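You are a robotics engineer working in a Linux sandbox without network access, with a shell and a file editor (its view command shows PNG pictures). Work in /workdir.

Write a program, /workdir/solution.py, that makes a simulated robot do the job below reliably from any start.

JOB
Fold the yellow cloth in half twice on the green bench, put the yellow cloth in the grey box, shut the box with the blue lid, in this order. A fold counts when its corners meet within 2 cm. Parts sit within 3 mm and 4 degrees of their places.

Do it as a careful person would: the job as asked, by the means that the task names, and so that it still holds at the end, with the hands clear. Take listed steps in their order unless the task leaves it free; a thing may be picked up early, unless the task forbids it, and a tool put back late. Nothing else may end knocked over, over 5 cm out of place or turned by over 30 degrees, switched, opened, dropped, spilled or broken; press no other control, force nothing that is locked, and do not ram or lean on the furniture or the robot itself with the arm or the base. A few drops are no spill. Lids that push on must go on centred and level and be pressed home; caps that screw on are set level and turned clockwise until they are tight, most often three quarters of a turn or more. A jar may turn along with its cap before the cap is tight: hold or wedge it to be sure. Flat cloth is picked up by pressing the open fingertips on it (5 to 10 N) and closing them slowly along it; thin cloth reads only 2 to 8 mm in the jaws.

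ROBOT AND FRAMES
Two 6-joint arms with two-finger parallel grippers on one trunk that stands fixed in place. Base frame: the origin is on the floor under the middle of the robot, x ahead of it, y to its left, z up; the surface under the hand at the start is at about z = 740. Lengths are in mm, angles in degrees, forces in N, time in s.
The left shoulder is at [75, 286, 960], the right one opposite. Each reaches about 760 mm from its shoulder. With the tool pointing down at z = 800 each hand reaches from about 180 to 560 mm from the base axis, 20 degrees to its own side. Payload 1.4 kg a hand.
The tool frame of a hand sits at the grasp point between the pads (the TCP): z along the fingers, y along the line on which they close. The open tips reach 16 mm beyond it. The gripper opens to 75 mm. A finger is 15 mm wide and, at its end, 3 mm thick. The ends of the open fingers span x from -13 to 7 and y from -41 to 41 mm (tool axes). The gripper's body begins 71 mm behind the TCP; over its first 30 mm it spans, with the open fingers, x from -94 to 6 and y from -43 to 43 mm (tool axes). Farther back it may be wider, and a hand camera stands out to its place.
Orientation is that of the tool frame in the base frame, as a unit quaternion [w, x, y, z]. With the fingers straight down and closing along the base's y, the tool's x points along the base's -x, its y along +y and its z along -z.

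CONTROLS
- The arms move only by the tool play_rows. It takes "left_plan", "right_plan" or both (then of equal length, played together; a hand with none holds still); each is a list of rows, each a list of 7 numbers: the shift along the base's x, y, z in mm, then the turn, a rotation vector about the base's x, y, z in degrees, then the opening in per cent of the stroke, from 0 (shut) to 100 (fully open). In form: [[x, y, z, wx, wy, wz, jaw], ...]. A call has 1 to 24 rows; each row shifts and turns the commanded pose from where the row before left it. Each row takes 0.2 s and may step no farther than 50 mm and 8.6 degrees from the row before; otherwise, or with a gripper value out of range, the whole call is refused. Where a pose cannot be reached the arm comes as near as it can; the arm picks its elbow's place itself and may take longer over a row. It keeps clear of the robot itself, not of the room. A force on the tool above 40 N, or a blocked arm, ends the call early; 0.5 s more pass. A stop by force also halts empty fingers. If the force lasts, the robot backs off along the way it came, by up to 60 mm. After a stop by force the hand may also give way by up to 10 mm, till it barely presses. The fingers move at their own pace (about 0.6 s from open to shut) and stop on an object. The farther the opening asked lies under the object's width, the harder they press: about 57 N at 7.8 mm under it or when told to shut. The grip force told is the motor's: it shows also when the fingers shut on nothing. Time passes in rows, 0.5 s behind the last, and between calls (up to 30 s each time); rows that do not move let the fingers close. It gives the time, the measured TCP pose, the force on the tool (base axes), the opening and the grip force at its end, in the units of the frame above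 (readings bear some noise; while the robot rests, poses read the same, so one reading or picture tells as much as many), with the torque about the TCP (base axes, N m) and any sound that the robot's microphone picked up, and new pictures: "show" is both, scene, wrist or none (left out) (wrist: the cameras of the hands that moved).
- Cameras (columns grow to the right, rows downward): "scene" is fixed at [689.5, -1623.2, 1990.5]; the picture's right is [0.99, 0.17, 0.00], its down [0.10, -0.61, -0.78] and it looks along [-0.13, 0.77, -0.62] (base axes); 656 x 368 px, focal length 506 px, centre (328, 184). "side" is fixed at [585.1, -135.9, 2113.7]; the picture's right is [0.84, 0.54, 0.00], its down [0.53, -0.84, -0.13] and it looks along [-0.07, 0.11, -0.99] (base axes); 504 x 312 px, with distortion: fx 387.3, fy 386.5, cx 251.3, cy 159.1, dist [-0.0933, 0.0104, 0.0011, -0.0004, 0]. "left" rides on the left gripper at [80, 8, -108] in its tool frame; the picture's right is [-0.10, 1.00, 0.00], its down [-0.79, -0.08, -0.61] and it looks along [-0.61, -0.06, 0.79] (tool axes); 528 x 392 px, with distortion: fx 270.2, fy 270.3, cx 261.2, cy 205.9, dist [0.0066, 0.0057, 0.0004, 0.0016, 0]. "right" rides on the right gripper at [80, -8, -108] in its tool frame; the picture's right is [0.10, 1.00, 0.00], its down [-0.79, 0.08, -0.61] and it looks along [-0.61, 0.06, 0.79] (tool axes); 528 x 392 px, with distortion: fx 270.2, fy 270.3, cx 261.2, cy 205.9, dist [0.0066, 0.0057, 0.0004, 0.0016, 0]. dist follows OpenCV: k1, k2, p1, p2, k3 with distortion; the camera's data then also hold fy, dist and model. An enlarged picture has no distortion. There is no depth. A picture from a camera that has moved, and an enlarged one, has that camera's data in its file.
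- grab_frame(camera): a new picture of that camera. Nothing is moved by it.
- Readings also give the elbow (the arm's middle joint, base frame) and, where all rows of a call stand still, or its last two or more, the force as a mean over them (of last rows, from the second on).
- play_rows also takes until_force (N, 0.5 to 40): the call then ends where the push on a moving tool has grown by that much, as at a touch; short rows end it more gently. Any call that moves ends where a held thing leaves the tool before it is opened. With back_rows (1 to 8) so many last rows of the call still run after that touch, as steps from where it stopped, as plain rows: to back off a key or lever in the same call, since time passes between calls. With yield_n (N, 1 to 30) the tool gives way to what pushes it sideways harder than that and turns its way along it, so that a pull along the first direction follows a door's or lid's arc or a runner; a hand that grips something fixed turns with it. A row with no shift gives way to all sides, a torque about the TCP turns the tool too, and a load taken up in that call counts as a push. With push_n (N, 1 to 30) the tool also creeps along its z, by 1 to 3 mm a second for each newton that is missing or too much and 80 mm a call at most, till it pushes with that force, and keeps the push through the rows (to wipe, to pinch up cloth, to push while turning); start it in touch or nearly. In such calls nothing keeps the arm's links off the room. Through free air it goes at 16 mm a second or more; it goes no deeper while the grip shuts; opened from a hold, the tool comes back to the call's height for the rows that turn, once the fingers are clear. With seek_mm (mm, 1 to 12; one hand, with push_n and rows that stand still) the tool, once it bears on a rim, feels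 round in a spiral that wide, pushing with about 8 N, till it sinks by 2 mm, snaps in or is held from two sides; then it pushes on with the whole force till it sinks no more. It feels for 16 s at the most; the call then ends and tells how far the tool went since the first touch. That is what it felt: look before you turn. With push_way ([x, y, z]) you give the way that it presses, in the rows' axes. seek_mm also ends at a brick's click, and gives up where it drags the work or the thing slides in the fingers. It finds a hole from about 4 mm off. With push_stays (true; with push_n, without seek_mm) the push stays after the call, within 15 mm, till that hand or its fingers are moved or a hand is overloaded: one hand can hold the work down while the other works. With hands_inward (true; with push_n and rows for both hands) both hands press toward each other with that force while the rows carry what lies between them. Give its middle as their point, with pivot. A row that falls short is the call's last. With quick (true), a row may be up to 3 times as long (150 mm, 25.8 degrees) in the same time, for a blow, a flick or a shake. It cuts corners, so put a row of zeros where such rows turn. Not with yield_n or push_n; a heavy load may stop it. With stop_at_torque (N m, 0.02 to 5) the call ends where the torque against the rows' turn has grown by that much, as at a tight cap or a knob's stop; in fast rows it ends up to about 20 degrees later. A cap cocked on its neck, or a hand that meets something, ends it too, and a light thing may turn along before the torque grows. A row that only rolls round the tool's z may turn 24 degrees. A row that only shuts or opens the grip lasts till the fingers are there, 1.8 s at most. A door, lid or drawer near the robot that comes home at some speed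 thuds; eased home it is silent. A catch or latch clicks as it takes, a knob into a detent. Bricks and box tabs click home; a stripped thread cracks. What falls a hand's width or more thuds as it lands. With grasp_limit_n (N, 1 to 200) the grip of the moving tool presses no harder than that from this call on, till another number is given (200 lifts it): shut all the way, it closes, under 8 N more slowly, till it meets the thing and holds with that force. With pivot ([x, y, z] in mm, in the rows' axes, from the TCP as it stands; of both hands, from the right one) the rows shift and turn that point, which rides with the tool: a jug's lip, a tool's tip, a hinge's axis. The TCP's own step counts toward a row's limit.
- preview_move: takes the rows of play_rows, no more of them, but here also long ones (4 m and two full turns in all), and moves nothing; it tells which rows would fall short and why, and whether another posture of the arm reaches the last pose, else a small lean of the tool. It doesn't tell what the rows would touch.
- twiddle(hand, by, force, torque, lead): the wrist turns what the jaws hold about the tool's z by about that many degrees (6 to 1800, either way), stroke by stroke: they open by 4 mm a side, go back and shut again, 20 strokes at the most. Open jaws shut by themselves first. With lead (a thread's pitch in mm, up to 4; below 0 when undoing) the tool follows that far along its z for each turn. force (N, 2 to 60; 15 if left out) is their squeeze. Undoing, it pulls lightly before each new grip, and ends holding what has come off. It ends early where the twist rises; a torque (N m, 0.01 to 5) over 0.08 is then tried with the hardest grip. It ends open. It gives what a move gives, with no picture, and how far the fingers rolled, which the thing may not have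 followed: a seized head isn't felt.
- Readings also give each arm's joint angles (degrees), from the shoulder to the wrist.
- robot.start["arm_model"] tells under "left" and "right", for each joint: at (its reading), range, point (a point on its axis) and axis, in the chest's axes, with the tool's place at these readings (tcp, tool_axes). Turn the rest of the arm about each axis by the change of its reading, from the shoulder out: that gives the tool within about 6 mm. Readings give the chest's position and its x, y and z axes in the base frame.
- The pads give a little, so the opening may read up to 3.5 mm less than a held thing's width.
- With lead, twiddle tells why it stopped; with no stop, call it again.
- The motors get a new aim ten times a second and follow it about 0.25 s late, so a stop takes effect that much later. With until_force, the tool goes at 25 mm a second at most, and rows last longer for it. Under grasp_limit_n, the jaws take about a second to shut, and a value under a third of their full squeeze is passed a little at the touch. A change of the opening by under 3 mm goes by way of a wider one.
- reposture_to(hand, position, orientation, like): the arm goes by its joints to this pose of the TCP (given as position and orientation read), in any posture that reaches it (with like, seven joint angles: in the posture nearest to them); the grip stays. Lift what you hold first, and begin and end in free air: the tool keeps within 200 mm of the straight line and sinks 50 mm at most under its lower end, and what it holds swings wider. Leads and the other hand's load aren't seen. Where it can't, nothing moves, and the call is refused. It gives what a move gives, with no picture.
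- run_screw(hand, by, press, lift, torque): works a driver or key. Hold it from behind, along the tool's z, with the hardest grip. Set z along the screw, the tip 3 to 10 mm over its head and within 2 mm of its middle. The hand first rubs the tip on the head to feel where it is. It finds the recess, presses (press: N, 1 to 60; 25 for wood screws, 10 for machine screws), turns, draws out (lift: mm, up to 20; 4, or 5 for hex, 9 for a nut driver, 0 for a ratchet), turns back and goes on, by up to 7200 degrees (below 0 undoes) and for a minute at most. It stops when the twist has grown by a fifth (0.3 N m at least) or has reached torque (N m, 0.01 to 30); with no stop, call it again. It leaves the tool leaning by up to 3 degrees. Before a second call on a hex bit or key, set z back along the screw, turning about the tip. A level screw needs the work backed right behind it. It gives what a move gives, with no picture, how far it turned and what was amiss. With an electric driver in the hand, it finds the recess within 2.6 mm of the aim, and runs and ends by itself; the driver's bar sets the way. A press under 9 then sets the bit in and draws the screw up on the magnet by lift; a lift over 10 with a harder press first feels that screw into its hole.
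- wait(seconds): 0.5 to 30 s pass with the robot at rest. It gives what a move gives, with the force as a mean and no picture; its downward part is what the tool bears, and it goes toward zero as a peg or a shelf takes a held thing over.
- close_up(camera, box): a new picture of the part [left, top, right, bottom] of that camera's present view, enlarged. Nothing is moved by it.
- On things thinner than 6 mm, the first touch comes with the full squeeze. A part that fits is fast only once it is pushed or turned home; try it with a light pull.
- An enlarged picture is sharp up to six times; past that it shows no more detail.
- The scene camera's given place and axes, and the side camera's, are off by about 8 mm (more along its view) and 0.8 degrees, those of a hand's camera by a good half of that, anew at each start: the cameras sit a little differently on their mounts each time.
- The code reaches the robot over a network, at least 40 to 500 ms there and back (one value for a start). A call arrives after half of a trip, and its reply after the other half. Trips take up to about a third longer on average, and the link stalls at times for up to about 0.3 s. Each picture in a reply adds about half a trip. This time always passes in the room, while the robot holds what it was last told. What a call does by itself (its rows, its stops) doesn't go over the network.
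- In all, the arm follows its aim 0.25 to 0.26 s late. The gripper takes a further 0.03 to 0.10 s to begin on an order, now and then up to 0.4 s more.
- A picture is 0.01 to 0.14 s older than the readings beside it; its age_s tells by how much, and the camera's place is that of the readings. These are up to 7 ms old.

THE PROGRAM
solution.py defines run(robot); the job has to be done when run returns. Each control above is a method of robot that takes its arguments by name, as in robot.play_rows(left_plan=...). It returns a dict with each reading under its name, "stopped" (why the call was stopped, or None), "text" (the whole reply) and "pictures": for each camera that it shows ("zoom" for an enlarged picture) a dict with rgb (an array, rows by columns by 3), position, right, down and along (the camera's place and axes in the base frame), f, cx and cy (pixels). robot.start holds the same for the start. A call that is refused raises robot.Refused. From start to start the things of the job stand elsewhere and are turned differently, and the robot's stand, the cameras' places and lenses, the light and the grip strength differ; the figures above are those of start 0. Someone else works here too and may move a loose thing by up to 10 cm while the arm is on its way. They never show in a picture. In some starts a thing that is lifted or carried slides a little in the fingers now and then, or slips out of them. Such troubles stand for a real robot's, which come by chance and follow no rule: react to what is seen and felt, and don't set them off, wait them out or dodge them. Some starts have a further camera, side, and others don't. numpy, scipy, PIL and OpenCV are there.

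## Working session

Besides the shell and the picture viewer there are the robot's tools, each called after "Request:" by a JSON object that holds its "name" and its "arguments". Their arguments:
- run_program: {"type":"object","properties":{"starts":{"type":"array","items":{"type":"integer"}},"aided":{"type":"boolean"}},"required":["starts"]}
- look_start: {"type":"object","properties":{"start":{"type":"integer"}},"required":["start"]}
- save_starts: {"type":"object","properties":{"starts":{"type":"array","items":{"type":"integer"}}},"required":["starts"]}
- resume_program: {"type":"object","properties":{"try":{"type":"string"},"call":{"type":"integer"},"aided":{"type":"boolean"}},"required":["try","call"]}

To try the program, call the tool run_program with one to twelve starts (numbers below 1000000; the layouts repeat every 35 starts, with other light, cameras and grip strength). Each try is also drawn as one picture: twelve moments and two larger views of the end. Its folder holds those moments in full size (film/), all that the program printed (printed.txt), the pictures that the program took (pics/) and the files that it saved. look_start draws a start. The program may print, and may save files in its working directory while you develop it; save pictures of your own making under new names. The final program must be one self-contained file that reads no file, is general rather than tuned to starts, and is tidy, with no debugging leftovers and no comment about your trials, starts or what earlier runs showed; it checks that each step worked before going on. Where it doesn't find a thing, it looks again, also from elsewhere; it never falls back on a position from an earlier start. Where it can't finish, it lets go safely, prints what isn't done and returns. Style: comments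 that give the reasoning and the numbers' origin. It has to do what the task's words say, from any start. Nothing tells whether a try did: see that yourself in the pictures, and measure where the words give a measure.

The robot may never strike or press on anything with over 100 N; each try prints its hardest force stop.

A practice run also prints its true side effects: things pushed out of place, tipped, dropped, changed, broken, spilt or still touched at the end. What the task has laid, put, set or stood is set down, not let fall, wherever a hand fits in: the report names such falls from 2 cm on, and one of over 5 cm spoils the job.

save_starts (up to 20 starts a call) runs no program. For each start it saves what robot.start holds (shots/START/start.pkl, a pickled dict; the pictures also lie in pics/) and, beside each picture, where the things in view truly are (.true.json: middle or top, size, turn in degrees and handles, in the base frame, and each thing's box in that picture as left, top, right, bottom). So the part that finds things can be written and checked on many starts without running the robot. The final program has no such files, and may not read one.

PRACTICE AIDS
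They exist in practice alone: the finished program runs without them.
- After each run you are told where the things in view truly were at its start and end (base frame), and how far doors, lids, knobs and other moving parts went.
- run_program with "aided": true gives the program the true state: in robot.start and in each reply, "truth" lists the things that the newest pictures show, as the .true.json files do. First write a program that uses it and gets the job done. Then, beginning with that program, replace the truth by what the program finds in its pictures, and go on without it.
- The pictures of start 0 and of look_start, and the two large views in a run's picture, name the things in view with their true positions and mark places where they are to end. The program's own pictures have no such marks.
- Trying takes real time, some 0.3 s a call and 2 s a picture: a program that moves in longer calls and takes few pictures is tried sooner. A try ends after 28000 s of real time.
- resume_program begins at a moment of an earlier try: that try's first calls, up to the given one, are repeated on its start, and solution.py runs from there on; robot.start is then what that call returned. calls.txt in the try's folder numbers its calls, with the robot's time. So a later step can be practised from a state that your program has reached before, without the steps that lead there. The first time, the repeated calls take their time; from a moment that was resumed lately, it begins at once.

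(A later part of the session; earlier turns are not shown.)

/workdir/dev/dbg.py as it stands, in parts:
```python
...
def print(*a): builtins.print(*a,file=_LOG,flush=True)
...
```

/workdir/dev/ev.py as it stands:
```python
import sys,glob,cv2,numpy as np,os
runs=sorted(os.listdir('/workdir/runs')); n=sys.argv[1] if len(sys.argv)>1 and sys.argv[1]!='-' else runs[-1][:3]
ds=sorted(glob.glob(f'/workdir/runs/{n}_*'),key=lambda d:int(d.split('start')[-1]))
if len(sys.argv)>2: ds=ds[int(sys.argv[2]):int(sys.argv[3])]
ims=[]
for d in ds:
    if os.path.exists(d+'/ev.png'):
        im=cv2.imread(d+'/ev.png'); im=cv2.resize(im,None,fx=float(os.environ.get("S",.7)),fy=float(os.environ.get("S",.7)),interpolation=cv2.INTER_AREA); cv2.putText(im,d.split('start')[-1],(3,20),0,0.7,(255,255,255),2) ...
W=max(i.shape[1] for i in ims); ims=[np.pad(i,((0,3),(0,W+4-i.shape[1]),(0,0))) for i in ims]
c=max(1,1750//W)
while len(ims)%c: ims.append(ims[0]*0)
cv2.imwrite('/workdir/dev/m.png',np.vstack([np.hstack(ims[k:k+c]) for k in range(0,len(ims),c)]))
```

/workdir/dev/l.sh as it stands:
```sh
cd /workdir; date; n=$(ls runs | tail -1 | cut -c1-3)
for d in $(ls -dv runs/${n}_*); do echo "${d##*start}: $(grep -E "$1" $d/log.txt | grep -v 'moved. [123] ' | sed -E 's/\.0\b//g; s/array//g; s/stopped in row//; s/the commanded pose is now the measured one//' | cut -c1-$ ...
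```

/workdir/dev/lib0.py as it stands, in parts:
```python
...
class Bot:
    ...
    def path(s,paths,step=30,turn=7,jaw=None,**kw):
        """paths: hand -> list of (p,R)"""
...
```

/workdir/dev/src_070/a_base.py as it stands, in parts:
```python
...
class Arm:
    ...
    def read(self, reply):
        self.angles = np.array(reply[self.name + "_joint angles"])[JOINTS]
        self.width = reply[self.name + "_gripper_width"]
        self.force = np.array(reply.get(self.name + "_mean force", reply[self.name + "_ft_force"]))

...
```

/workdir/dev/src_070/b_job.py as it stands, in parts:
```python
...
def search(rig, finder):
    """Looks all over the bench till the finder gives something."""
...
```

Request:
{"name": "run_program", "arguments": {"starts": [0,1,2,3,4,5,7,8,9,10,11,12], "aided": true}}

```text
start 0: the program ran to its end; ended at 140 s after 81 calls; force stops 0; side effects: none; picture: runs/079_start0/film.png
truly, at the start (base frame, mm): yellow cloth middle [379.0, -26.0, 741.0]; green bench top [549.0, 0.0, 740.0], turned -90.0 degrees; box top [400.0, -320.0, 744.0], turned -90.0 degrees; blue lid middle [392.0, 344.0, 758.0], turned -119.0 degrees; grey box middle [400.0, -320.0, 762.0], turned -90.0 degrees
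truly, at the end (base frame, mm): yellow cloth middle [468.0, -6.0, 746.0]; green bench top [549.0, 0.0, 740.0], turned -90.0 degrees; box top [400.0, -320.0, 744.0], turned -90.0 degrees; blue lid middle [392.0, 344.0, 758.0], turned -119.0 degrees; grey box middle [400.0, -320.0, 762.0], turned -90.0 degrees

start 1: the program ran to its end; ended at 130 s after 83 calls; force stops 0; side effects: none; picture: runs/079_start1/film.png
truly, at the start (base frame, mm): yellow cloth middle [479.0, -72.0, 741.0]; green bench top [599.0, -50.0, 740.0], turned -90.0 degrees; box top [450.0, -370.0, 744.0], turned -90.0 degrees; blue lid middle [436.0, 246.0, 758.0], turned 1.0 degrees; grey box middle [450.0, -370.0, 762.0], turned -90.0 degrees
truly, at the end (base frame, mm): yellow cloth middle [445.0, -18.0, 745.0]; green bench top [599.0, -50.0, 740.0], turned -90.0 degrees; box top [450.0, -370.0, 744.0], turned -90.0 degrees; blue lid middle [436.0, 246.0, 758.0], turned 1.0 degrees; grey box middle [450.0, -370.0, 762.0], turned -90.0 degrees

start 2: the program ran to its end; ended at 123 s after 83 calls; force stops 0; side effects: none; picture: runs/079_start2/film.png
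truly, at the start (base frame, mm): yellow cloth middle [447.0, -26.0, 741.0]; green bench top [549.0, -50.0, 740.0], turned -90.0 degrees; box top [400.0, -370.0, 744.0], turned -90.0 degrees; blue lid middle [412.0, 326.0, 758.0], turned -103.0 degrees; grey box middle [400.0, -370.0, 762.0], turned -90.0 degrees
truly, at the end (base frame, mm): yellow cloth middle [458.0, -47.0, 746.0]; green bench top [549.0, -50.0, 740.0], turned -90.0 degrees; box top [400.0, -370.0, 744.0], turned -90.0 degrees; blue lid middle [412.0, 326.0, 758.0], turned -103.0 degrees; grey box middle [400.0, -370.0, 762.0], turned -90.0 degrees

start 3: the program ran to its end; ended at 145 s after 81 calls; force stops 0; side effects: none; picture: runs/079_start3/film.png
truly, at the start (base frame, mm): yellow cloth middle [392.0, 21.0, 741.0]; green bench top [549.0, 0.0, 740.0], turned -90.0 degrees; box top [400.0, -320.0, 744.0], turned -90.0 degrees; blue lid middle [432.0, 356.0, 758.0], turned 54.0 degrees; grey box middle [400.0, -320.0, 762.0], turned -90.0 degrees
truly, at the end (base frame, mm): yellow cloth middle [453.0, 20.0, 744.0]; green bench top [549.0, 0.0, 740.0], turned -90.0 degrees; box top [400.0, -320.0, 744.0], turned -90.0 degrees; blue lid middle [432.0, 356.0, 758.0], turned 54.0 degrees; grey box middle [400.0, -320.0, 762.0], turned -90.0 degrees

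start 4: the program ran to its end; ended at 125 s after 82 calls; force stops 0; side effects: none; picture: runs/079_start4/film.png
truly, at the start (base frame, mm): yellow cloth middle [375.0, 2.0, 741.0]; green bench top [549.0, 0.0, 740.0], turned -90.0 degrees; box top [400.0, -320.0, 744.0], turned -90.0 degrees; blue lid middle [519.0, 420.0, 758.0], turned 106.0 degrees; grey box middle [400.0, -320.0, 762.0], turned -90.0 degrees
truly, at the end (base frame, mm): yellow cloth middle [433.0, 0.0, 745.0]; green bench top [549.0, 0.0, 740.0], turned -90.0 degrees; box top [400.0, -320.0, 744.0], turned -90.0 degrees; blue lid middle [519.0, 420.0, 758.0], turned 106.0 degrees; grey box middle [400.0, -320.0, 762.0], turned -90.0 degrees

start 5: the program ran to its end; ended at 182 s after 79 calls; force stops 0; side effects: none; picture: runs/079_start5/film.png
truly, at the start (base frame, mm): yellow cloth middle [485.0, -31.0, 741.0]; green bench top [649.0, 0.0, 740.0], turned -90.0 degrees; box top [500.0, -320.0, 744.0], turned -90.0 degrees; blue lid middle [489.0, 315.0, 758.0], turned -133.0 degrees; grey box middle [500.0, -320.0, 762.0], turned -90.0 degrees
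truly, at the end (base frame, mm): yellow cloth middle [439.0, 5.0, 745.0]; green bench top [649.0, 0.0, 740.0], turned -90.0 degrees; box top [500.0, -320.0, 744.0], turned -90.0 degrees; blue lid middle [489.0, 315.0, 758.0], turned -133.0 degrees; grey box middle [500.0, -320.0, 762.0], turned -90.0 degrees

start 7: the program ran to its end; ended at 160 s after 84 calls; force stops 0; side effects: none; picture: runs/079_start7/film.png
truly, at the start (base frame, mm): yellow cloth middle [515.0, -38.0, 741.0]; green bench top [649.0, -50.0, 740.0], turned -90.0 degrees; box top [500.0, -370.0, 744.0], turned -90.0 degrees; blue lid middle [479.0, 251.0, 758.0], turned -159.0 degrees; grey box middle [500.0, -370.0, 762.0], turned -90.0 degrees
truly, at the end (base frame, mm): yellow cloth middle [472.0, -20.0, 747.0]; green bench top [649.0, -50.0, 740.0], turned -90.0 degrees; box top [500.0, -370.0, 744.0], turned -90.0 degrees; blue lid middle [479.0, 251.0, 758.0], turned -159.0 degrees; grey box middle [500.0, -370.0, 762.0], turned -90.0 degrees

start 8: the program ran to its end; ended at 130 s after 81 calls; force stops 0; side effects: none; picture: runs/079_start8/film.png
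truly, at the start (base frame, mm): yellow cloth middle [514.0, -42.0, 741.0]; green bench top [649.0, -50.0, 740.0], turned -90.0 degrees; box top [500.0, -370.0, 744.0], turned -90.0 degrees; blue lid middle [570.0, 317.0, 758.0], turned 94.0 degrees; grey box middle [500.0, -370.0, 762.0], turned -90.0 degrees
truly, at the end (base frame, mm): yellow cloth middle [468.0, -23.0, 744.0]; green bench top [649.0, -50.0, 740.0], turned -90.0 degrees; box top [500.0, -370.0, 744.0], turned -90.0 degrees; blue lid middle [570.0, 317.0, 758.0], turned 94.0 degrees; grey box middle [500.0, -370.0, 762.0], turned -90.0 degrees

start 9: the program ran to its end; ended at 133 s after 82 calls; force stops 0; side effects: none; picture: runs/079_start9/film.png
truly, at the start (base frame, mm): yellow cloth middle [396.0, -46.0, 741.0]; green bench top [549.0, 0.0, 740.0], turned -90.0 degrees; box top [400.0, -320.0, 744.0], turned -90.0 degrees; blue lid middle [459.0, 301.0, 758.0], turned -161.0 degrees; grey box middle [400.0, -320.0, 762.0], turned -90.0 degrees
truly, at the end (base frame, mm): yellow cloth middle [437.0, 39.0, 744.0]; green bench top [549.0, 0.0, 740.0], turned -90.0 degrees; box top [400.0, -320.0, 744.0], turned -90.0 degrees; blue lid middle [459.0, 301.0, 758.0], turned -161.0 degrees; grey box middle [400.0, -320.0, 762.0], turned -90.0 degrees

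start 10: the program ran to its end; ended at 154 s after 83 calls; force stops 0; side effects: none; picture: runs/079_start10/film.png
truly, at the start (base frame, mm): yellow cloth middle [380.0, -56.0, 741.0]; green bench top [549.0, -50.0, 740.0], turned -90.0 degrees; box top [400.0, -370.0, 744.0], turned -90.0 degrees; blue lid middle [454.0, 301.0, 758.0], turned 178.0 degrees; grey box middle [400.0, -370.0, 762.0], turned -90.0 degrees
truly, at the end (base frame, mm): yellow cloth middle [454.0, -45.0, 746.0]; green bench top [549.0, -50.0, 740.0], turned -90.0 degrees; box top [400.0, -370.0, 744.0], turned -90.0 degrees; blue lid middle [454.0, 301.0, 758.0], turned 178.0 degrees; grey box middle [400.0, -370.0, 762.0], turned -90.0 degrees

start 11: the program ran to its end; ended at 169 s after 83 calls; force stops 0; side effects: none; picture: runs/079_start11/film.png
truly, at the start (base frame, mm): yellow cloth middle [448.0, -67.0, 741.0]; green bench top [549.0, -100.0, 740.0], turned -90.0 degrees; box top [400.0, -420.0, 744.0], turned -90.0 degrees; blue lid middle [377.0, 327.0, 758.0], turned 161.0 degrees; grey box middle [400.0, -420.0, 762.0], turned -90.0 degrees
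truly, at the end (base frame, mm): yellow cloth middle [450.0, -27.0, 745.0]; green bench top [549.0, -100.0, 740.0], turned -90.0 degrees; box top [400.0, -420.0, 744.0], turned -90.0 degrees; blue lid middle [377.0, 327.0, 758.0], turned 161.0 degrees; grey box middle [400.0, -420.0, 762.0], turned -90.0 degrees

start 12: the program ran to its end; ended at 133 s after 81 calls; force stops 0; side effects: none; picture: runs/079_start12/film.png
truly, at the start (base frame, mm): yellow cloth middle [458.0, -19.0, 741.0]; green bench top [599.0, 0.0, 740.0], turned -90.0 degrees; box top [450.0, -320.0, 744.0], turned -90.0 degrees; blue lid middle [472.0, 371.0, 758.0], turned 111.0 degrees; grey box middle [450.0, -320.0, 762.0], turned -90.0 degrees
truly, at the end (base frame, mm): yellow cloth middle [459.0, -22.0, 747.0]; green bench top [599.0, 0.0, 740.0], turned -90.0 degrees; box top [450.0, -320.0, 744.0], turned -90.0 degrees; blue lid middle [472.0, 371.0, 758.0], turned 111.0 degrees; grey box middle [450.0, -320.0, 762.0], turned -90.0 degrees
```

```bash
cd /workdir && W=90 bash dev/l.sh 'TROUBLE|^extents|regrip |arch|VAR'; S=.5 python3 dev/ev.py -
```

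```text
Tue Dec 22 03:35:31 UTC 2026
0: VAR {}|extents [117, 117] 4.1 2.8|
1: VAR {'h': 40}|extents [118, 122] 3.6 3.5|
2: VAR {'o_l': 45, 'h': 40, 'slope': -8}|extents [142, 135] 1.8 2.6|
3: VAR {'h': 40}|extents [120, 115] 4.6 4.6|
4: VAR {}|extents [124, 120] 6.9 3|
5: VAR {'h': 40}|extents [119, 113] 3.7 2.8|
7: VAR {'o_l': 45, 'h': 40, 'slope': -8}|extents [140, 125] 8.8 2.9|
8: VAR {'h': 40}|extents [114, 108] 3.7 3.3|
9: VAR {}|extents [120, 116] 4.5 3.5|
10: VAR {'o_l': 45, 'h': 40, 'slope': -8}|extents [129, 130] 2.2 3.3|
11: VAR {}|extents [122, 118] 6.2 3.3|
12: VAR {'o_l': 45, 'h': 40, 'slope': -8}|extents [135, 135] 2.3 4.1|
```

View /workdir/dev/m.png

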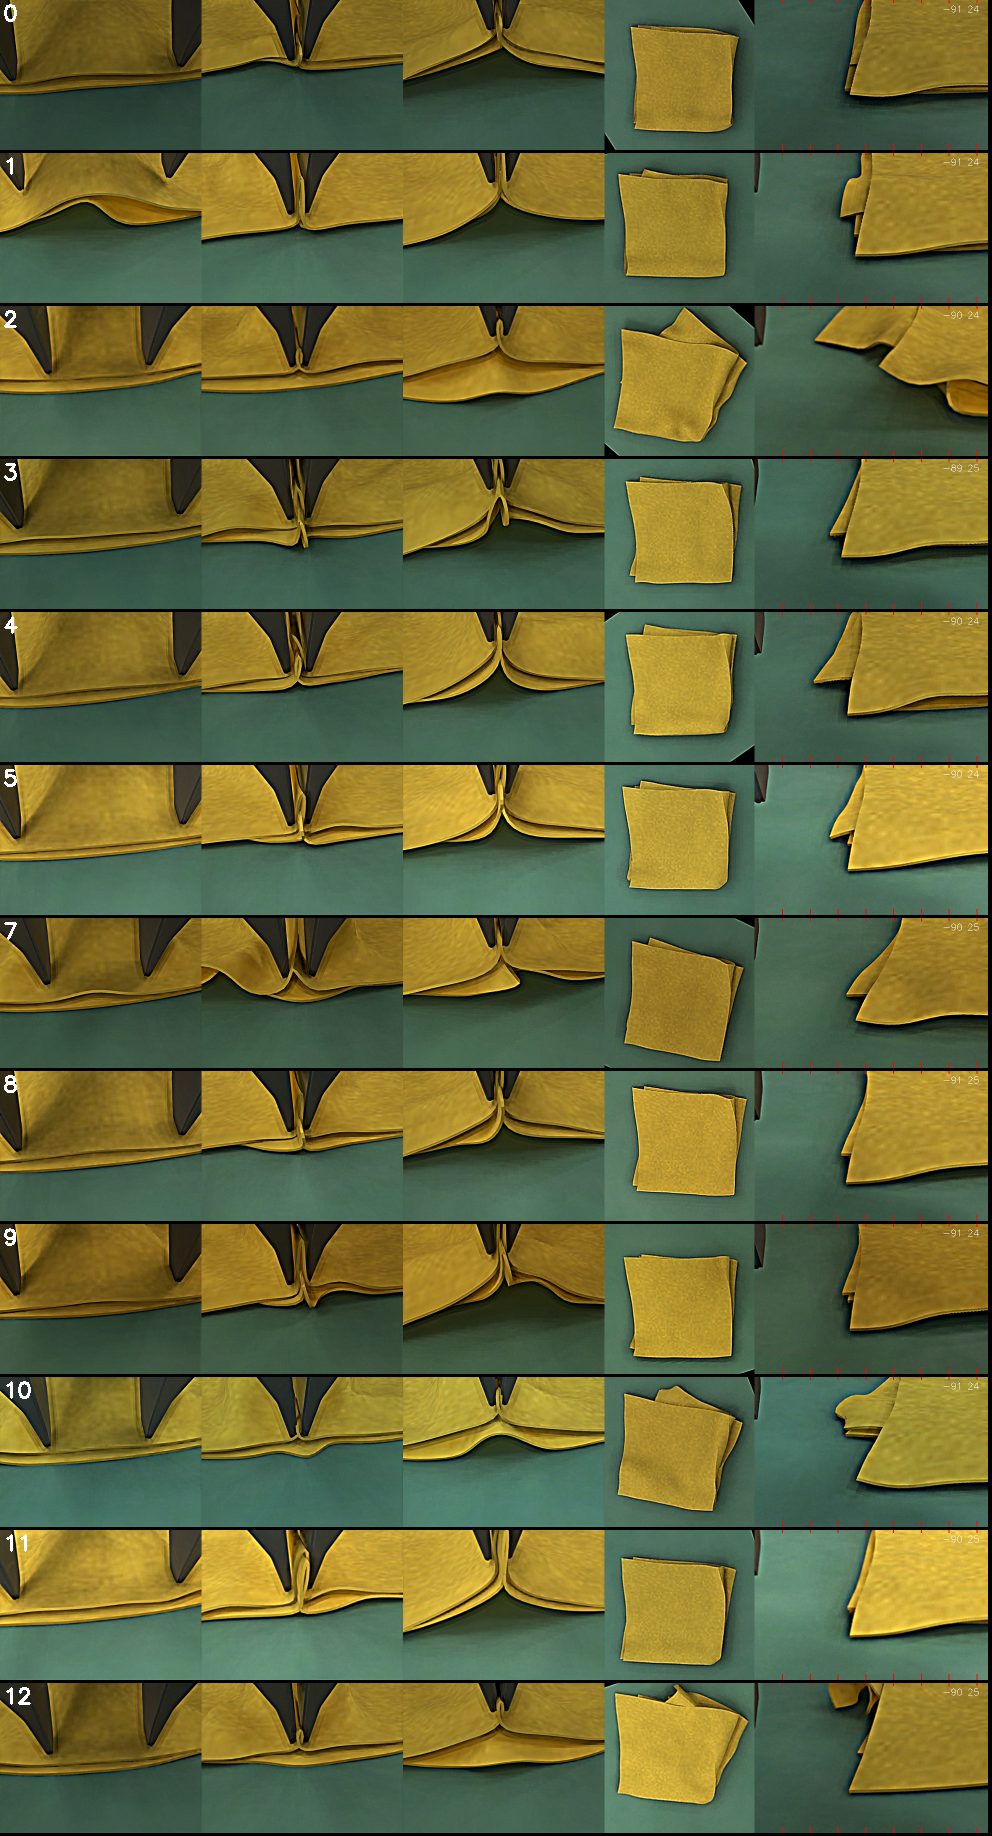

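```bash
cd /workdir && cp dev/e.py dev/e34.py; ls runs | wc -l; grep -l "cloth slipped" runs/*/log.txt runs/*/printed.txt 2>/dev/null | cut -d/ -f2 | sort -u | tr '\n' ' '; echo; grep -h "left the tool" runs/0[5-7]*/log.txt | cut -c1-220 | sort | uniq | head -30; grep -l "cloth has been moved" runs/*/log.txt | cut -d/ -f2 | tr '\n' ' '
```

```text
424
024_start2 028_start12 033_start2 044_start14 050_start16 055_start12 055_start19 061_start20 072_start0 072_start2 072_start5 077_start9 078_start11 
STOPPED 100.8 ['stopped in row 5 (left hand): the held thing left the tool; the commanded pose is now the measured one'] [8.4, 10.8]
STOPPED 101.3 ['stopped in row 6 (right hand): the held thing left the tool; the commanded pose is now the measured one'] [6.0, 5.4]
STOPPED 102.8 ['stopped in row 5 (left hand): the held thing left the tool; the commanded pose is now the measured one'] [14.0, 13.4]
STOPPED 105.1 ['stopped in row 6 (left hand): the held thing left the tool; the commanded pose is now the measured one'] [5.9, 5.1]
STOPPED 107.5 ['stopped in row 5 (right hand): the held thing left the tool; the commanded pose is now the measured one'] [3.5, 0.2]
STOPPED 108.2 ['stopped in row 12 (left hand): the held thing left the tool; the commanded pose is now the measured one'] [0.0, 1.9]
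STOPPED 109.2 ['stopped in row 9 (left hand): the held thing left the tool; the commanded pose is now the measured one'] [27.2]
STOPPED 110.3 ['stopped in row 6 (right hand): the held thing left the tool; the commanded pose is now the measured one'] [6.3, 6.2]
STOPPED 114.3 ['stopped in row 2 (left hand): the held thing left the tool; the commanded pose is now the measured one'] [43.6]
STOPPED 124.4 ['stopped in row 8 (left hand): the held thing left the tool; the commanded pose is now the measured one'] [14.2]
STOPPED 128.1 ['stopped in row 5 (right hand): the held thing left the tool; the commanded pose is now the measured one'] [13.9, 10.8]
STOPPED 132.8 ['stopped in row 7 (left hand): the held thing left the tool; the commanded pose is now the measured one'] [24.5]
STOPPED 139.2 ['stopped in row 5 (right hand): the held thing left the tool; the commanded pose is now the measured one'] [12.7, 13.4]
STOPPED 139.9 ['stopped in row 6 (right hand): the held thing left the tool; the commanded pose is now the measured one'] [8.1]
STOPPED 142.4 ['stopped in row 16 (right hand): the held thing left the tool; the commanded pose is now the measured one'] [12.5]
STOPPED 148.9 ['stopped in row 15 (right hand): the held thing left the tool; the commanded pose is now the measured one'] [19.2]
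STOPPED 167.5 ['stopped in row 11 (right hand): the held thing left the tool; the commanded pose is now the measured one'] [34.2]
STOPPED 167.6 ['stopped in row 16 (right hand): the held thing left the tool; the commanded pose is now the measured one'] [14.1]
STOPPED 168.5 ['stopped in row 16 (right hand): the held thing left the tool; the commanded pose is now the measured one'] [14.2]
STOPPED 175.1 ['stopped in row 15 (right hand): the held thing left the tool; the commanded pose is now the measured one'] [13.2]
STOPPED 177.6 ['stopped in row 13 (right hand): the held thing left the tool; the commanded pose is now the measured one'] [27.0]
STOPPED 179.7 ['stopped in row 4 (right hand): the held thing left the tool; the commanded pose is now the measured one'] [8.1]
STOPPED 187.9 ['stopped in row 17 (right hand): the held thing left the tool; the commanded pose is now the measured one'] [11.1]
STOPPED 197.1 ['stopped in row 16 (right hand): the held thing left the tool; the commanded pose is now the measured one'] [12.4]
STOPPED 197.7 ['stopped in row 16 (right hand): the held thing left the tool; the commanded pose is now the measured one'] [14.4]
STOPPED 204.0 ['stopped in row 17 (right hand): the held thing left the tool; the commanded pose is now the measured one'] [6.8]
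STOPPED 205.5 ['stopped in row 13 (right hand): the held thing left the tool; the commanded pose is now the measured one'] [25.6]
STOPPED 207.5 ['stopped in row 17 (right hand): the held thing left the tool; the commanded pose is now the measured one'] [8.6]
STOPPED 208.7 ['stopped in row 16 (right hand): the held thing left the tool; the commanded pose is now the measured one'] [15.0]
STOPPED 208.7 ['stopped in row 17 (right hand): the held thing left the tool; the commanded pose is now the measured one'] [11.5]
049_start12 049_start2 050_start15 050_start2 051_start2 061_start20 065_start3 
```

```bash
cd /workdir && for d in 044_start14 050_start16 055_start12 055_start19 061_start20 065_start3 051_start2 076_start8; do echo "== $d"; grep -B7 -m1 -E "cloth slipped|has been moved|crash" runs/$d/log.txt | grep -v "^  .moved" | cut -c1-170; done; grep -h "yellow cloth" runs/07[0-9]*/log.txt | wc -l; ls runs/076_start8/pics | tail -5
```

```text
== 044_start14
shut r 85.0 [465.2 -33.7 742.2] err [2.6 2.4 1.4] [ 0.2 -0.5  0.4] F [-0.1  0.1  6.4] w 0.3
settled l 96.0 [375.6  51.8 748.6] err [0.2 1.1 0.8] [0.1 0.1 0.2] F [-1.5  1.6  1.1] w 46.5
regrip 3.2 0.3
carry l 107.3 [372.9  53.5 878.9] err [-1.4  1.7 -4.9] [0.3 0.6 0.1] F [ 0.3 -0.1 -0.9] w 3.2
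carry r 107.3 [463.7 -36.3 880.1] err [ 0.1  0.9 -3.7] [ 2.8 -3.9 -5.4] F [4.4 3.1 1.3] w 0.3
TROUBLE crash Trouble('the cloth slipped out of the fingers') ['run:1377', 'fold2:1340', 'carry:873']
== 050_start16
extents [[155.0, 138.0], [137.0, 146.0]] 0.0 2.0
settled l 95.4 [377.4 -19.5 750.4] err [ 0.6 -0.3  0.4] [-0.  -0.   0.1] F [-0.2  0.1 -0.1] w 44.0
regrip [[152.0, 140.0], [139.0, 140.0]] 0.0 2.0
carry l 101.3 [373.7 -16.  873.2] err [-2.   2.1 -5.2] [ 0.6  0.9 -0.1] F [-0.3  0.6 -1.6] w 0.0
carry r 101.3 [ 459.1 -109.3  873.6] err [-0.2 -0.8 -4.9] [-0.5  0.3 -5.5] F [ 0.1 -0.9 -0.1] w 2.0
TROUBLE crash Trouble('the cloth slipped out of the fingers') ['run:1357', 'fold_strip:1012', 'carry:831']
== 055_start12
spot box 0.84 (array([ 448. , -324. ,  785.5]), 0.0)
trace box [ 449.3 -322.4  784.3] [-0.1  0.   0.1] [40 57 55 61] 234 0.18
settled r 151.4 [501.1  44.1 779.2] err [0.2 0.7 3.7] [0.3 0.  0. ] F [-0.5 -0.4  0.6] w 74.7
corner 32.32 [26.2 26.9  0. ] 10.0
settled r 155.1 [527.1  71.  749.1] err [ 0.1  0.8 -0.4] [-0. -0.  0.] F [0.7 0.8 0.4] w 74.7
gather 0.0
carry r 170.3 [466.6  29.6 981.9] err [ 1.6 -1.4 -3.6] [ 3.  -3.3  0. ] F [1.4 0.2 0.7] w 0.0
TROUBLE crash Trouble('the cloth slipped out of the fingers') ['run:1404', 'pack:1102', 'lay_packet:1076', 'carry:831']
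== 055_start19
trace box [ 501.  -373.8  782.6] [-0.2  0.3 -0.2] [40 56 49 61] 206 0.22
settled r 167.2 [507.1  19.5 775.5] err [-0.6 -0.9  0.9] [ 0.1 -0.   0.1] F [-1.  -0.8  0.8] w 74.8
corner 48.5 [27.3 33.1  0. ] 15.0
settled r 170.1 [535.2  53.6 748.7] err [0.2 0.2 0.1] [ 0.1  0.1 -0.1] F [3.  0.7 0.2] w 74.8
gather 0.5
carry r 189.1 [483.9  -1.6 978.3] err [-2.3 -0.  -6.4] [ 5.4 -7.5 -0. ] F [4.7 3.3 1.3] w 0.5
TROUBLE crash Trouble('the cloth slipped out of the fingers') ['run:1404', 'pack:1102', 'lay_packet:1076', 'carry:831']
== 061_start20
spot box 0.16 (array([ 424. , -380. ,  785.4]), 6.000000000000001)
spot lid 0.01 (array([ 800. , -252. ,  749.4]), 0.0)
inspect [[252.0, -54.0], [399.0, -218.0], [596.0, 27.0], [445.0, 164.0]] [220.4 313.6 203.8 290.9]
settled l 132.0 [348.7  44.2 766.7] err [-1.8  0.   0.3] [ 0.   0.2 -0. ] F [-0.9 -0.4 -0.4] w 38.2
settled r 132.0 [508.7 -89.2 768.1] err [ 0.8 -0.2  1.7] [ 0.  -0.2  0.1] F [ 0.1 -0.9  0.9] w 37.9
edge again left 0.15
edge again right None
TROUBLE the cloth has been moved
== 065_start3
spot lid 0.15 (array([440. , 348. , 749.2]), -36.0)
inspect [[351.0, -54.0], [474.0, -118.0], [529.0, -1.0], [433.0, 71.0]] [138.4 129.5 120.4 149.1]
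settled l 125.9 [368.4  26.9 759.2] err [-12.   11.8  -7. ] [ 2.6  2.7 -0.2] F [-6.9  5.7  0.6] w 38.0
settled r 125.9 [489.6 -48.1 765.9] err [ 4.9 -4.5 -0.3] [-0.5 -0.8  0.1] F [ 3.5 -6.   0.7] w 37.8
edge again left 6.52
edge again right None
TROUBLE the cloth has been moved
== 051_start2
CHECKPOINT s2 call 88
spot box 0.76 (array([ 400. , -376. ,  785.6]), 0.0)
trace box [ 401.8 -376.8  784.1] [-0.2  0.2  0.1] [42 59 55 62] 222 0.22
ease 33.13 0.0 [ 45.2  43.  155.3 -74.5 110.2  96.8]
gap 99.77
settled r 154.5 [340.  -46.6 773.1] err [0.8 1.  1. ] [ 0.1 -0.1  0.1] F [-0.3  0.5  1.5] w 45.1
nose again None
TROUBLE crash Trouble('the cloth has been moved') ['run:1373', 'pack:1062']
== 076_start8
carry r 56.0 [ 403.2 -134.1  759. ] err [3.  3.6 2. ] [ 0.3 -1.3  0.1] F [-0.6  0.   0.2] w 2.1
spot box 0.24 (array([ 540., -276.,  786.]), 12.0)
spot lid 0.64 (array([564., 320., 750.]), 0.0)
inspect [[299.0, -37.0], [413.0, -150.0], [606.0, 71.0], [481.0, 186.0]] [161.2 293.2 169.9 287.7]
packet site [460.  -14.3 741. ] [0. 0. 0.]
settled l 68.4 [375.9  73.4 766.3] err [-0.4 -0.4 -0.7] [ 0.   0.1 -0. ] F [-0.1  0.7  0.1] w 38.1
settled r 68.4 [509.1 -40.1 765. ] err [-1.5 -0.7 -2. ] [-0.2  0.2  0. ] F [ 0.8 -0.7  0.1] w 38.1
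TROUBLE crash TypeError("unsupported operand type(s) for *: 'int' and 'NoneType'") ['run:1367', 'persist:1354', 'fold:1096', 'fold_strip:1065', 'pinch_strip:1673']
719
050_left.png
051_right.json
051_right.png
057_left.json
057_left.png
```

```bash
cd /workdir && python3 - <<'E'
import glob,re,numpy as np
R=[]
for d in sorted(glob.glob('runs/07[0-9]_*')):
    t=open(d+'/log.txt').read()
    m=re.search(r'^inspect .*\] \[([\d. ]+)\]',t,re.M); e=re.search(r'^extent (.*)',t,re.M)
    if m:
        L=sorted(map(float,m.group(1).split())); R.append((L[1],L[0],d[5:],e and e.group(1)))
R.sort(reverse=True)
print(len(R)); [print(r) for r in R[:14]]; print(np.percentile([r[0] for r in R],[10,50,75,90]))
E
ls runs/076_start8 | head -30; python3 - <<'E'
import cv2,glob,numpy as np
f=sorted(glob.glob('/workdir/runs/076_start8/z*inspect*'))+sorted(glob.glob('/workdir/runs/076_start8/pics/*.png'))[-2:]
ims=[cv2.resize(cv2.imread(x),(528,440)) for x in f]; cv2.imwrite('/workdir/dev/m.png',np.hstack(ims))
E
```

```text
calls.txt
film
film.png
log.txt
pics
printed.txt
solution.py
z01_inspect_l.png
z02_inspect_r.pngTraceback (most recent call last):
  File "<stdin>", line 4, in <module>
FileNotFoundError: [Errno 2] No such file or directory: 'runs/071_start3/log.txt'
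```

View /workdir/dev/m.png

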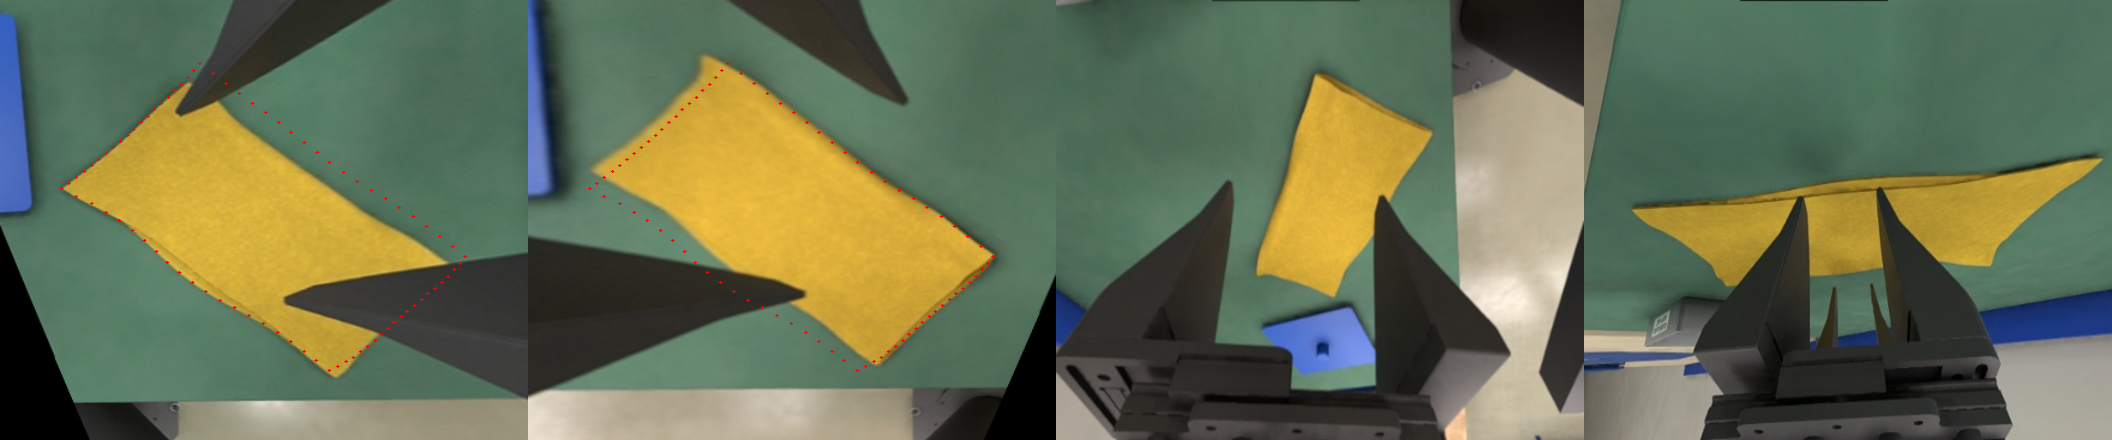

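```bash
cd /workdir && head -24 runs/076_start8/log.txt | cut -c1-200; echo; grep -h -E "^calibrate|^inspect|^extent " runs/07[4-9]_start8/log.txt | cut -c1-200; python3 - <<'E'
import glob,re,numpy as np,os
R=[]
for d in sorted(glob.glob('runs/07[0-9]_*')+glob.glob('runs/06[0-9]_*')):
    if not os.path.exists(d+'/log.txt'): continue
    t=open(d+'/log.txt').read()
    m=re.search(r'^inspect .*\] \[([\d. ]+)\]',t,re.M); e=re.search(r'^extent (.*)',t,re.M)
    if m:
        L=sorted(map(float,m.group(1).split())); R.append((L[1],L[0],d[5:],e and e.group(1)))
R.sort(reverse=True)
print(len(R)); [print(r) for r in R[:14]]; print(np.percentile([r[0] for r in R],[10,50,75,90]))
E
```

```text
cameras ['scene', 'side']
VAR {'o_r': 56, 's': 12}
  [moved] 1 0 yellow cloth [514.0, -42.0, 741.0] 
  [moved] 1 0 blue lid [570.0, 317.0, 758.0] 94.0
  [moved] 1 0 grey box [500.0, -370.0, 762.0] -90.0
calibrate 741.01 [0.14, 0.11, 0.13, 0.1, 0.15, 0.1, 0.15, 0.12, 0.15, 0.13] 0.97 8
spot box 0.41 (array([ 500., -340.,  786.]), 0.0)
spot lid 0.66 (array([568., 312., 750.]), 0.0)
strip site 14.58 [450.  10. 741.] -40
settled l 34.6 [526.1  93.6 749.5] err [-0.1  0.9  0.5] [ 0.1 -0.1 -0.1] F [-1.6  1.3  1. ] w 36.3
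settled r 34.6 [ 492.1 -187.7  747.4] err [-0.6 -0.1 -1.6] [ 0.1  0.1 -0. ] F [-0.8  0.4  0.6] w 35.8
extent [124.0, 125.0, 129.0, None] [1.9, 2.1]
  [moved] 35 45.3 yellow cloth [507.0, -40.0, 822.0] 
carry l 45.3 [526.6  94.9 890.7] err [ 0.4 -1.8  2.3] [-0.4 -0.5 -0.2] F [-9.2  3.  -2. ] w 1.9
carry r 45.3 [ 492.8 -189.5  884.3] err [-0.4  2.2 -4.2] [ 0.   0.1 -0. ] F [ 1.2  0.8 -1. ] w 2.1
  [moved] 36 49.7 yellow cloth [384.0, 112.0, 821.0] 
carry l 49.7 [470.9 214.8 892.7] err [-3.  -3.7 -3.2] [-0.4  1.  -1. ] F [ 3.1 -2.   1. ] w 1.9
carry r 49.7 [290.4  -2.2 884. ] err [3.1 1.6 3. ] [ 0.6 -0.3  0.2] F [-1.2 -1.2  0.4] w 2.1
  [moved] 37 55.2 yellow cloth [440.0, 19.0, 744.0] 
  [moved] 38 56.0 yellow cloth [453.0, 15.0, 745.0] 
carry l 56.0 [583.5  83.9 758.3] err [-3.3 -0.9  1.2] [ -7.2 -12.5  11.6] F [-8.   2.4  0.3] w 1.9
carry r 56.0 [ 403.2 -134.1  759. ] err [3.  3.6 2. ] [ 0.3 -1.3  0.1] F [-0.6  0.   0.2] w 2.1
spot box 0.24 (array([ 540., -276.,  786.]), 12.0)
spot lid 0.64 (array([564., 320., 750.]), 0.0)

calibrate 741.19 [0.13, 0.11, 0.14, 0.11, 0.14, 0.12, 0.14, 0.14, 0.12, 0.12] 0.65 8
extent [122.0, 125.0, 127.0, None] [2.1, 2.3]
inspect [[302.0, -45.0], [415.0, -154.0], [609.0, 70.0], [487.0, 180.0]] [156.9 296.3 164.7 291.3]
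calibrate 741.16 [0.12, 0.11, 0.14, 0.11, 0.13, 0.12, 0.15, 0.12, 0.14, 0.1] 0.79 8
extent [122.0, 124.0, 127.0, None] [2.3, 2.1]
inspect [[302.0, -36.0], [417.0, -152.0], [607.0, 75.0], [478.0, 185.0]] [163.6 295.9 170.1 283.1]
calibrate 741.01 [0.14, 0.11, 0.13, 0.1, 0.15, 0.1, 0.15, 0.12, 0.15, 0.13] 0.97 8
extent [124.0, 125.0, 129.0, None] [1.9, 2.1]
inspect [[299.0, -37.0], [413.0, -150.0], [606.0, 71.0], [481.0, 186.0]] [161.2 293.2 169.9 287.7]
calibrate 741.35 [0.13, 0.11, 0.13, 0.11, 0.15, 0.11, 0.15, 0.13, 0.14, 0.13] 0.81 8
extent [122.0, 125.0, 129.0, None] [2.4, 2.2]
inspect [[301.0, -44.0], [416.0, -150.0], [603.0, 76.0], [478.0, 185.0]] [156.  293.5 165.9 289.4]
inspect [[452.0, -113.0], [597.0, -90.0], [514.0, 77.0], [369.0, 17.0]] [147.1 185.9 157.  154. ]
calibrate 740.84 [0.13, 0.12, 0.15, 0.12, 0.14, 0.13, 0.15, 0.13, 0.14, 0.14] 0.84 8
extent [124.0, 126.0, 129.0, None] [2.1, 2.3]
inspect [[301.0, -45.0], [415.0, -151.0], [601.0, 72.0], [478.0, 185.0]] [155.7 290.6 167.4 289.9]
inspect [[406.0, -93.0], [548.0, -85.0], [526.0, 66.0], [402.0, 38.0]] [141.8 152.4 127.5 130.7]
calibrate 741.19 [0.12, 0.11, 0.13, 0.11, 0.15, 0.13, 0.13, 0.12, 0.12, 0.13] 0.7 8
extent [121.0, 125.0, 128.0, None] [2.3, 2.1]
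inspect [[305.0, -51.0], [418.0, -149.0], [606.0, 74.0], [487.0, 181.0]] [149.9 291.7 159.2 295. ]
inspect [[394.0, -88.0], [535.0, -113.0], [546.0, 52.0], [401.0, 47.0]] [143.2 165.7 145.2 134.9]
198
(302.7, 301.8, '070_start6', '[126.0, 125.0, 128.0, 129.0] [3.1, 2.5]')
(170.1, 163.6, '075_start8', '[122.0, 124.0, 127.0, None] [2.3, 2.1]')
(169.9, 161.2, '076_start8', '[124.0, 125.0, 129.0, None] [1.9, 2.1]')
(167.4, 155.7, '078_start8', '[124.0, 126.0, 129.0, None] [2.1, 2.3]')
(166.7, 158.6, '073_start8', '[122.0, 124.0, 129.0, None] [2.1, 2.4]')
(165.9, 156.0, '077_start8', '[122.0, 125.0, 129.0, None] [2.4, 2.2]')
(164.7, 156.9, '074_start8', '[122.0, 125.0, 127.0, None] [2.1, 2.3]')
(164.5, 158.1, '070_start13', '[125.0, 126.0, 131.0, 131.0] [2.6, 2.7]')
(160.0, 144.0, '070_start17', '[130.0, 128.0, 130.0, 130.0] [2.3, 1.9]')
(159.2, 149.9, '079_start8', '[121.0, 125.0, 128.0, None] [2.3, 2.1]')
(158.7, 141.0, '070_start1', '[129.0, 129.0, 130.0, 130.0] [2.1, 2.3]')
(158.4, 145.3, '074_start13', '[128.0, 127.0, 130.0, 129.0] [2.1, 2.2]')
(156.8, 144.3, '078_start2', '[125.0, 128.0, 130.0, 129.0] [2.1, 2.1]')
(156.6, 142.1, '076_start5', '[126.0, 128.0, 128.0, 129.0] [2.2, 2.3]')
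[147.67  151.05  152.275 154.84 ]
```

```bash
cd /workdir && cat dev/t_cal.py | head -60; ls runs/079_start8/pics | tr '\n' ' ' | cut -c1-900; echo; cat runs/079_start8/pics/$(ls runs/079_start8/pics | grep left.json | sed -n 3p); head -12 runs/079_start8/calls.txt | cut -c1-250; ls shots | tr '\n' ' '
```

```text
import sys,pickle,time; sys.path.insert(0,'/workdir/dev')
from core import *
import core
np.set_printoptions(precision=2,suppress=True,linewidth=200)
A=[]
for i in range(1):
    s=pickle.load(open(f'shots/{i}/start.pkl','rb'))
    for h in ['left','right']:
        a=Arm(h,s); v=View(s['pictures'][h],a)
        dark=~(v.green|v.yellow|v.blue)
        for sg,p in finger_apexes(v).items():
            local=(APEX*[1,sg,1]-a.mount[0])@a.mount[1]; r=v.rays([p])[0]
            A.append([a.side,sg,*((r[:2]-local[:2]/local[2])*270)])
A=np.array(A)
for s in (1,-1):
    for sg in (1,-1):
        m=(A[:,0]==s)&(A[:,1]==sg); print(s,sg,m.sum(),A[m,2:].mean(0) if m.any() else '',A[m,2:].std(0) if m.any() else '')
for d in ['runs/004_start1','runs/004_start12']:
    recs=pickle.load(open(d+'/recs.pkl','rb')); st=recs[0]
    C0=np.array([t for t in st['truth'] if t['name']=='yellow cloth'][0]['corners'])
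    arms=[Arm(h,st) for h in ['left','right']]; views=[]
    for r in recs:
        for a in arms:
            a.read(r); views.append(View(r['pictures'][a.name],a))
    for a in arms:
        M=[]
        for r in recs:
            a.read(r); p,R_=a.pose(); M.append(R_.T@(r['pictures'][a.name]['position']-p))
        print('mount',M[0],np.mean(M[1:],0),np.std(M[1:],0))
    t=time.time()
    x,own,edges,bl=calibrate(arms,views,C0+[10,10,0],740,0.1)
    print('chi',sum(np.sum(np.log1p((f(x[i])/2)**2)*4) for f,i in edges),sum(np.sum((x[i[-6:]]/PLAY)**2) for f,i in edges))
    print(time.time()-t,'corners',(x[:8].reshape(4,2)-C0[:,:2]).ravel(),'bench',x[8])
    for a in arms: print(x[own[a]])
    print('edge',np.array([np.median(np.abs(f(x[i])))*.7 for f,i in edges if len(f(x[i]))]).max(),'apex',len(bl),np.abs([f(x[i])*.7 for f,i in bl]).max())
    P=np.array([x[i[-6:]] for f,i in edges]); print('play',P[0::2].std(0),P[1::2].std(0))
    for a in arms:
        a.errors=x[own[a]]; D=[]
        for r in recs:
            a.read(r); D.append(a.pose()[0]-r[a.name+'_position'])
        print('tcp err',np.mean(D,0),np.std(D,0))
000_left.json 000_left.png 000_right.json 000_right.png 000_scene.json 000_scene.png 000_side.json 000_side.png 001_scene.json 001_scene.png 002_side.json 002_side.png 006_left.json 006_left.png 007_right.json 007_right.png 010_left.json 010_left.png 011_right.json 011_right.png 013_left.json 013_left.png 014_right.json 014_right.png 017_left.json 017_left.png 018_right.json 018_right.png 020_left.json 020_left.png 021_right.json 021_right.png 025_left.json 025_left.png 026_right.json 026_right.png 032_left.json 032_left.png 033_right.json 033_right.png 037_left.json 037_left.png 038_right.json 038_right.png 050_left.json 050_left.png 051_right.json 051_right.png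 057_left.json 057_left.png 058_right.json 058_right.png 069_zoom.json 069_zoom.png 072_zoom.json 072_zoom.png 073_left.json 073_left.png 076_zoom.json 076_zoom.png 088_left.json 088_left.png 089_right.json 089_right.png 091_zoom

{"position": [479.3, 207.9, 1040.8], "right": [0.9703, -0.1693, 0.173], "down": [-0.2414, -0.7275, 0.6422], "along": [0.0171, -0.6649, -0.7467], "f": 270.2, "cx": 261.2, "cy": 205.9, "fy": 270.3, "dist": [0.0066, 0.0057, 0.0004, 0.0016, 0], "model": "radial", "age_s": 0.115}1 0.1 s grab_frame
2 0.2 s grab_frame
3 3.0 s play_rows
4 3.9 s reposture_to
5 4.6 s reposture_to
6 4.8 s grab_frame
7 4.9 s grab_frame
8 8.0 s play_rows
9 8.1 s grab_frame
10 8.2 s grab_frame
11 12.8 s play_rows
12 12.8 s grab_frame
0 1 10 11 12 13 14 15 16 17 18 19 2 20 21 22 23 24 25 26 27 28 29 3 30 31 32 33 34 4 5 6 7 8 9 
```

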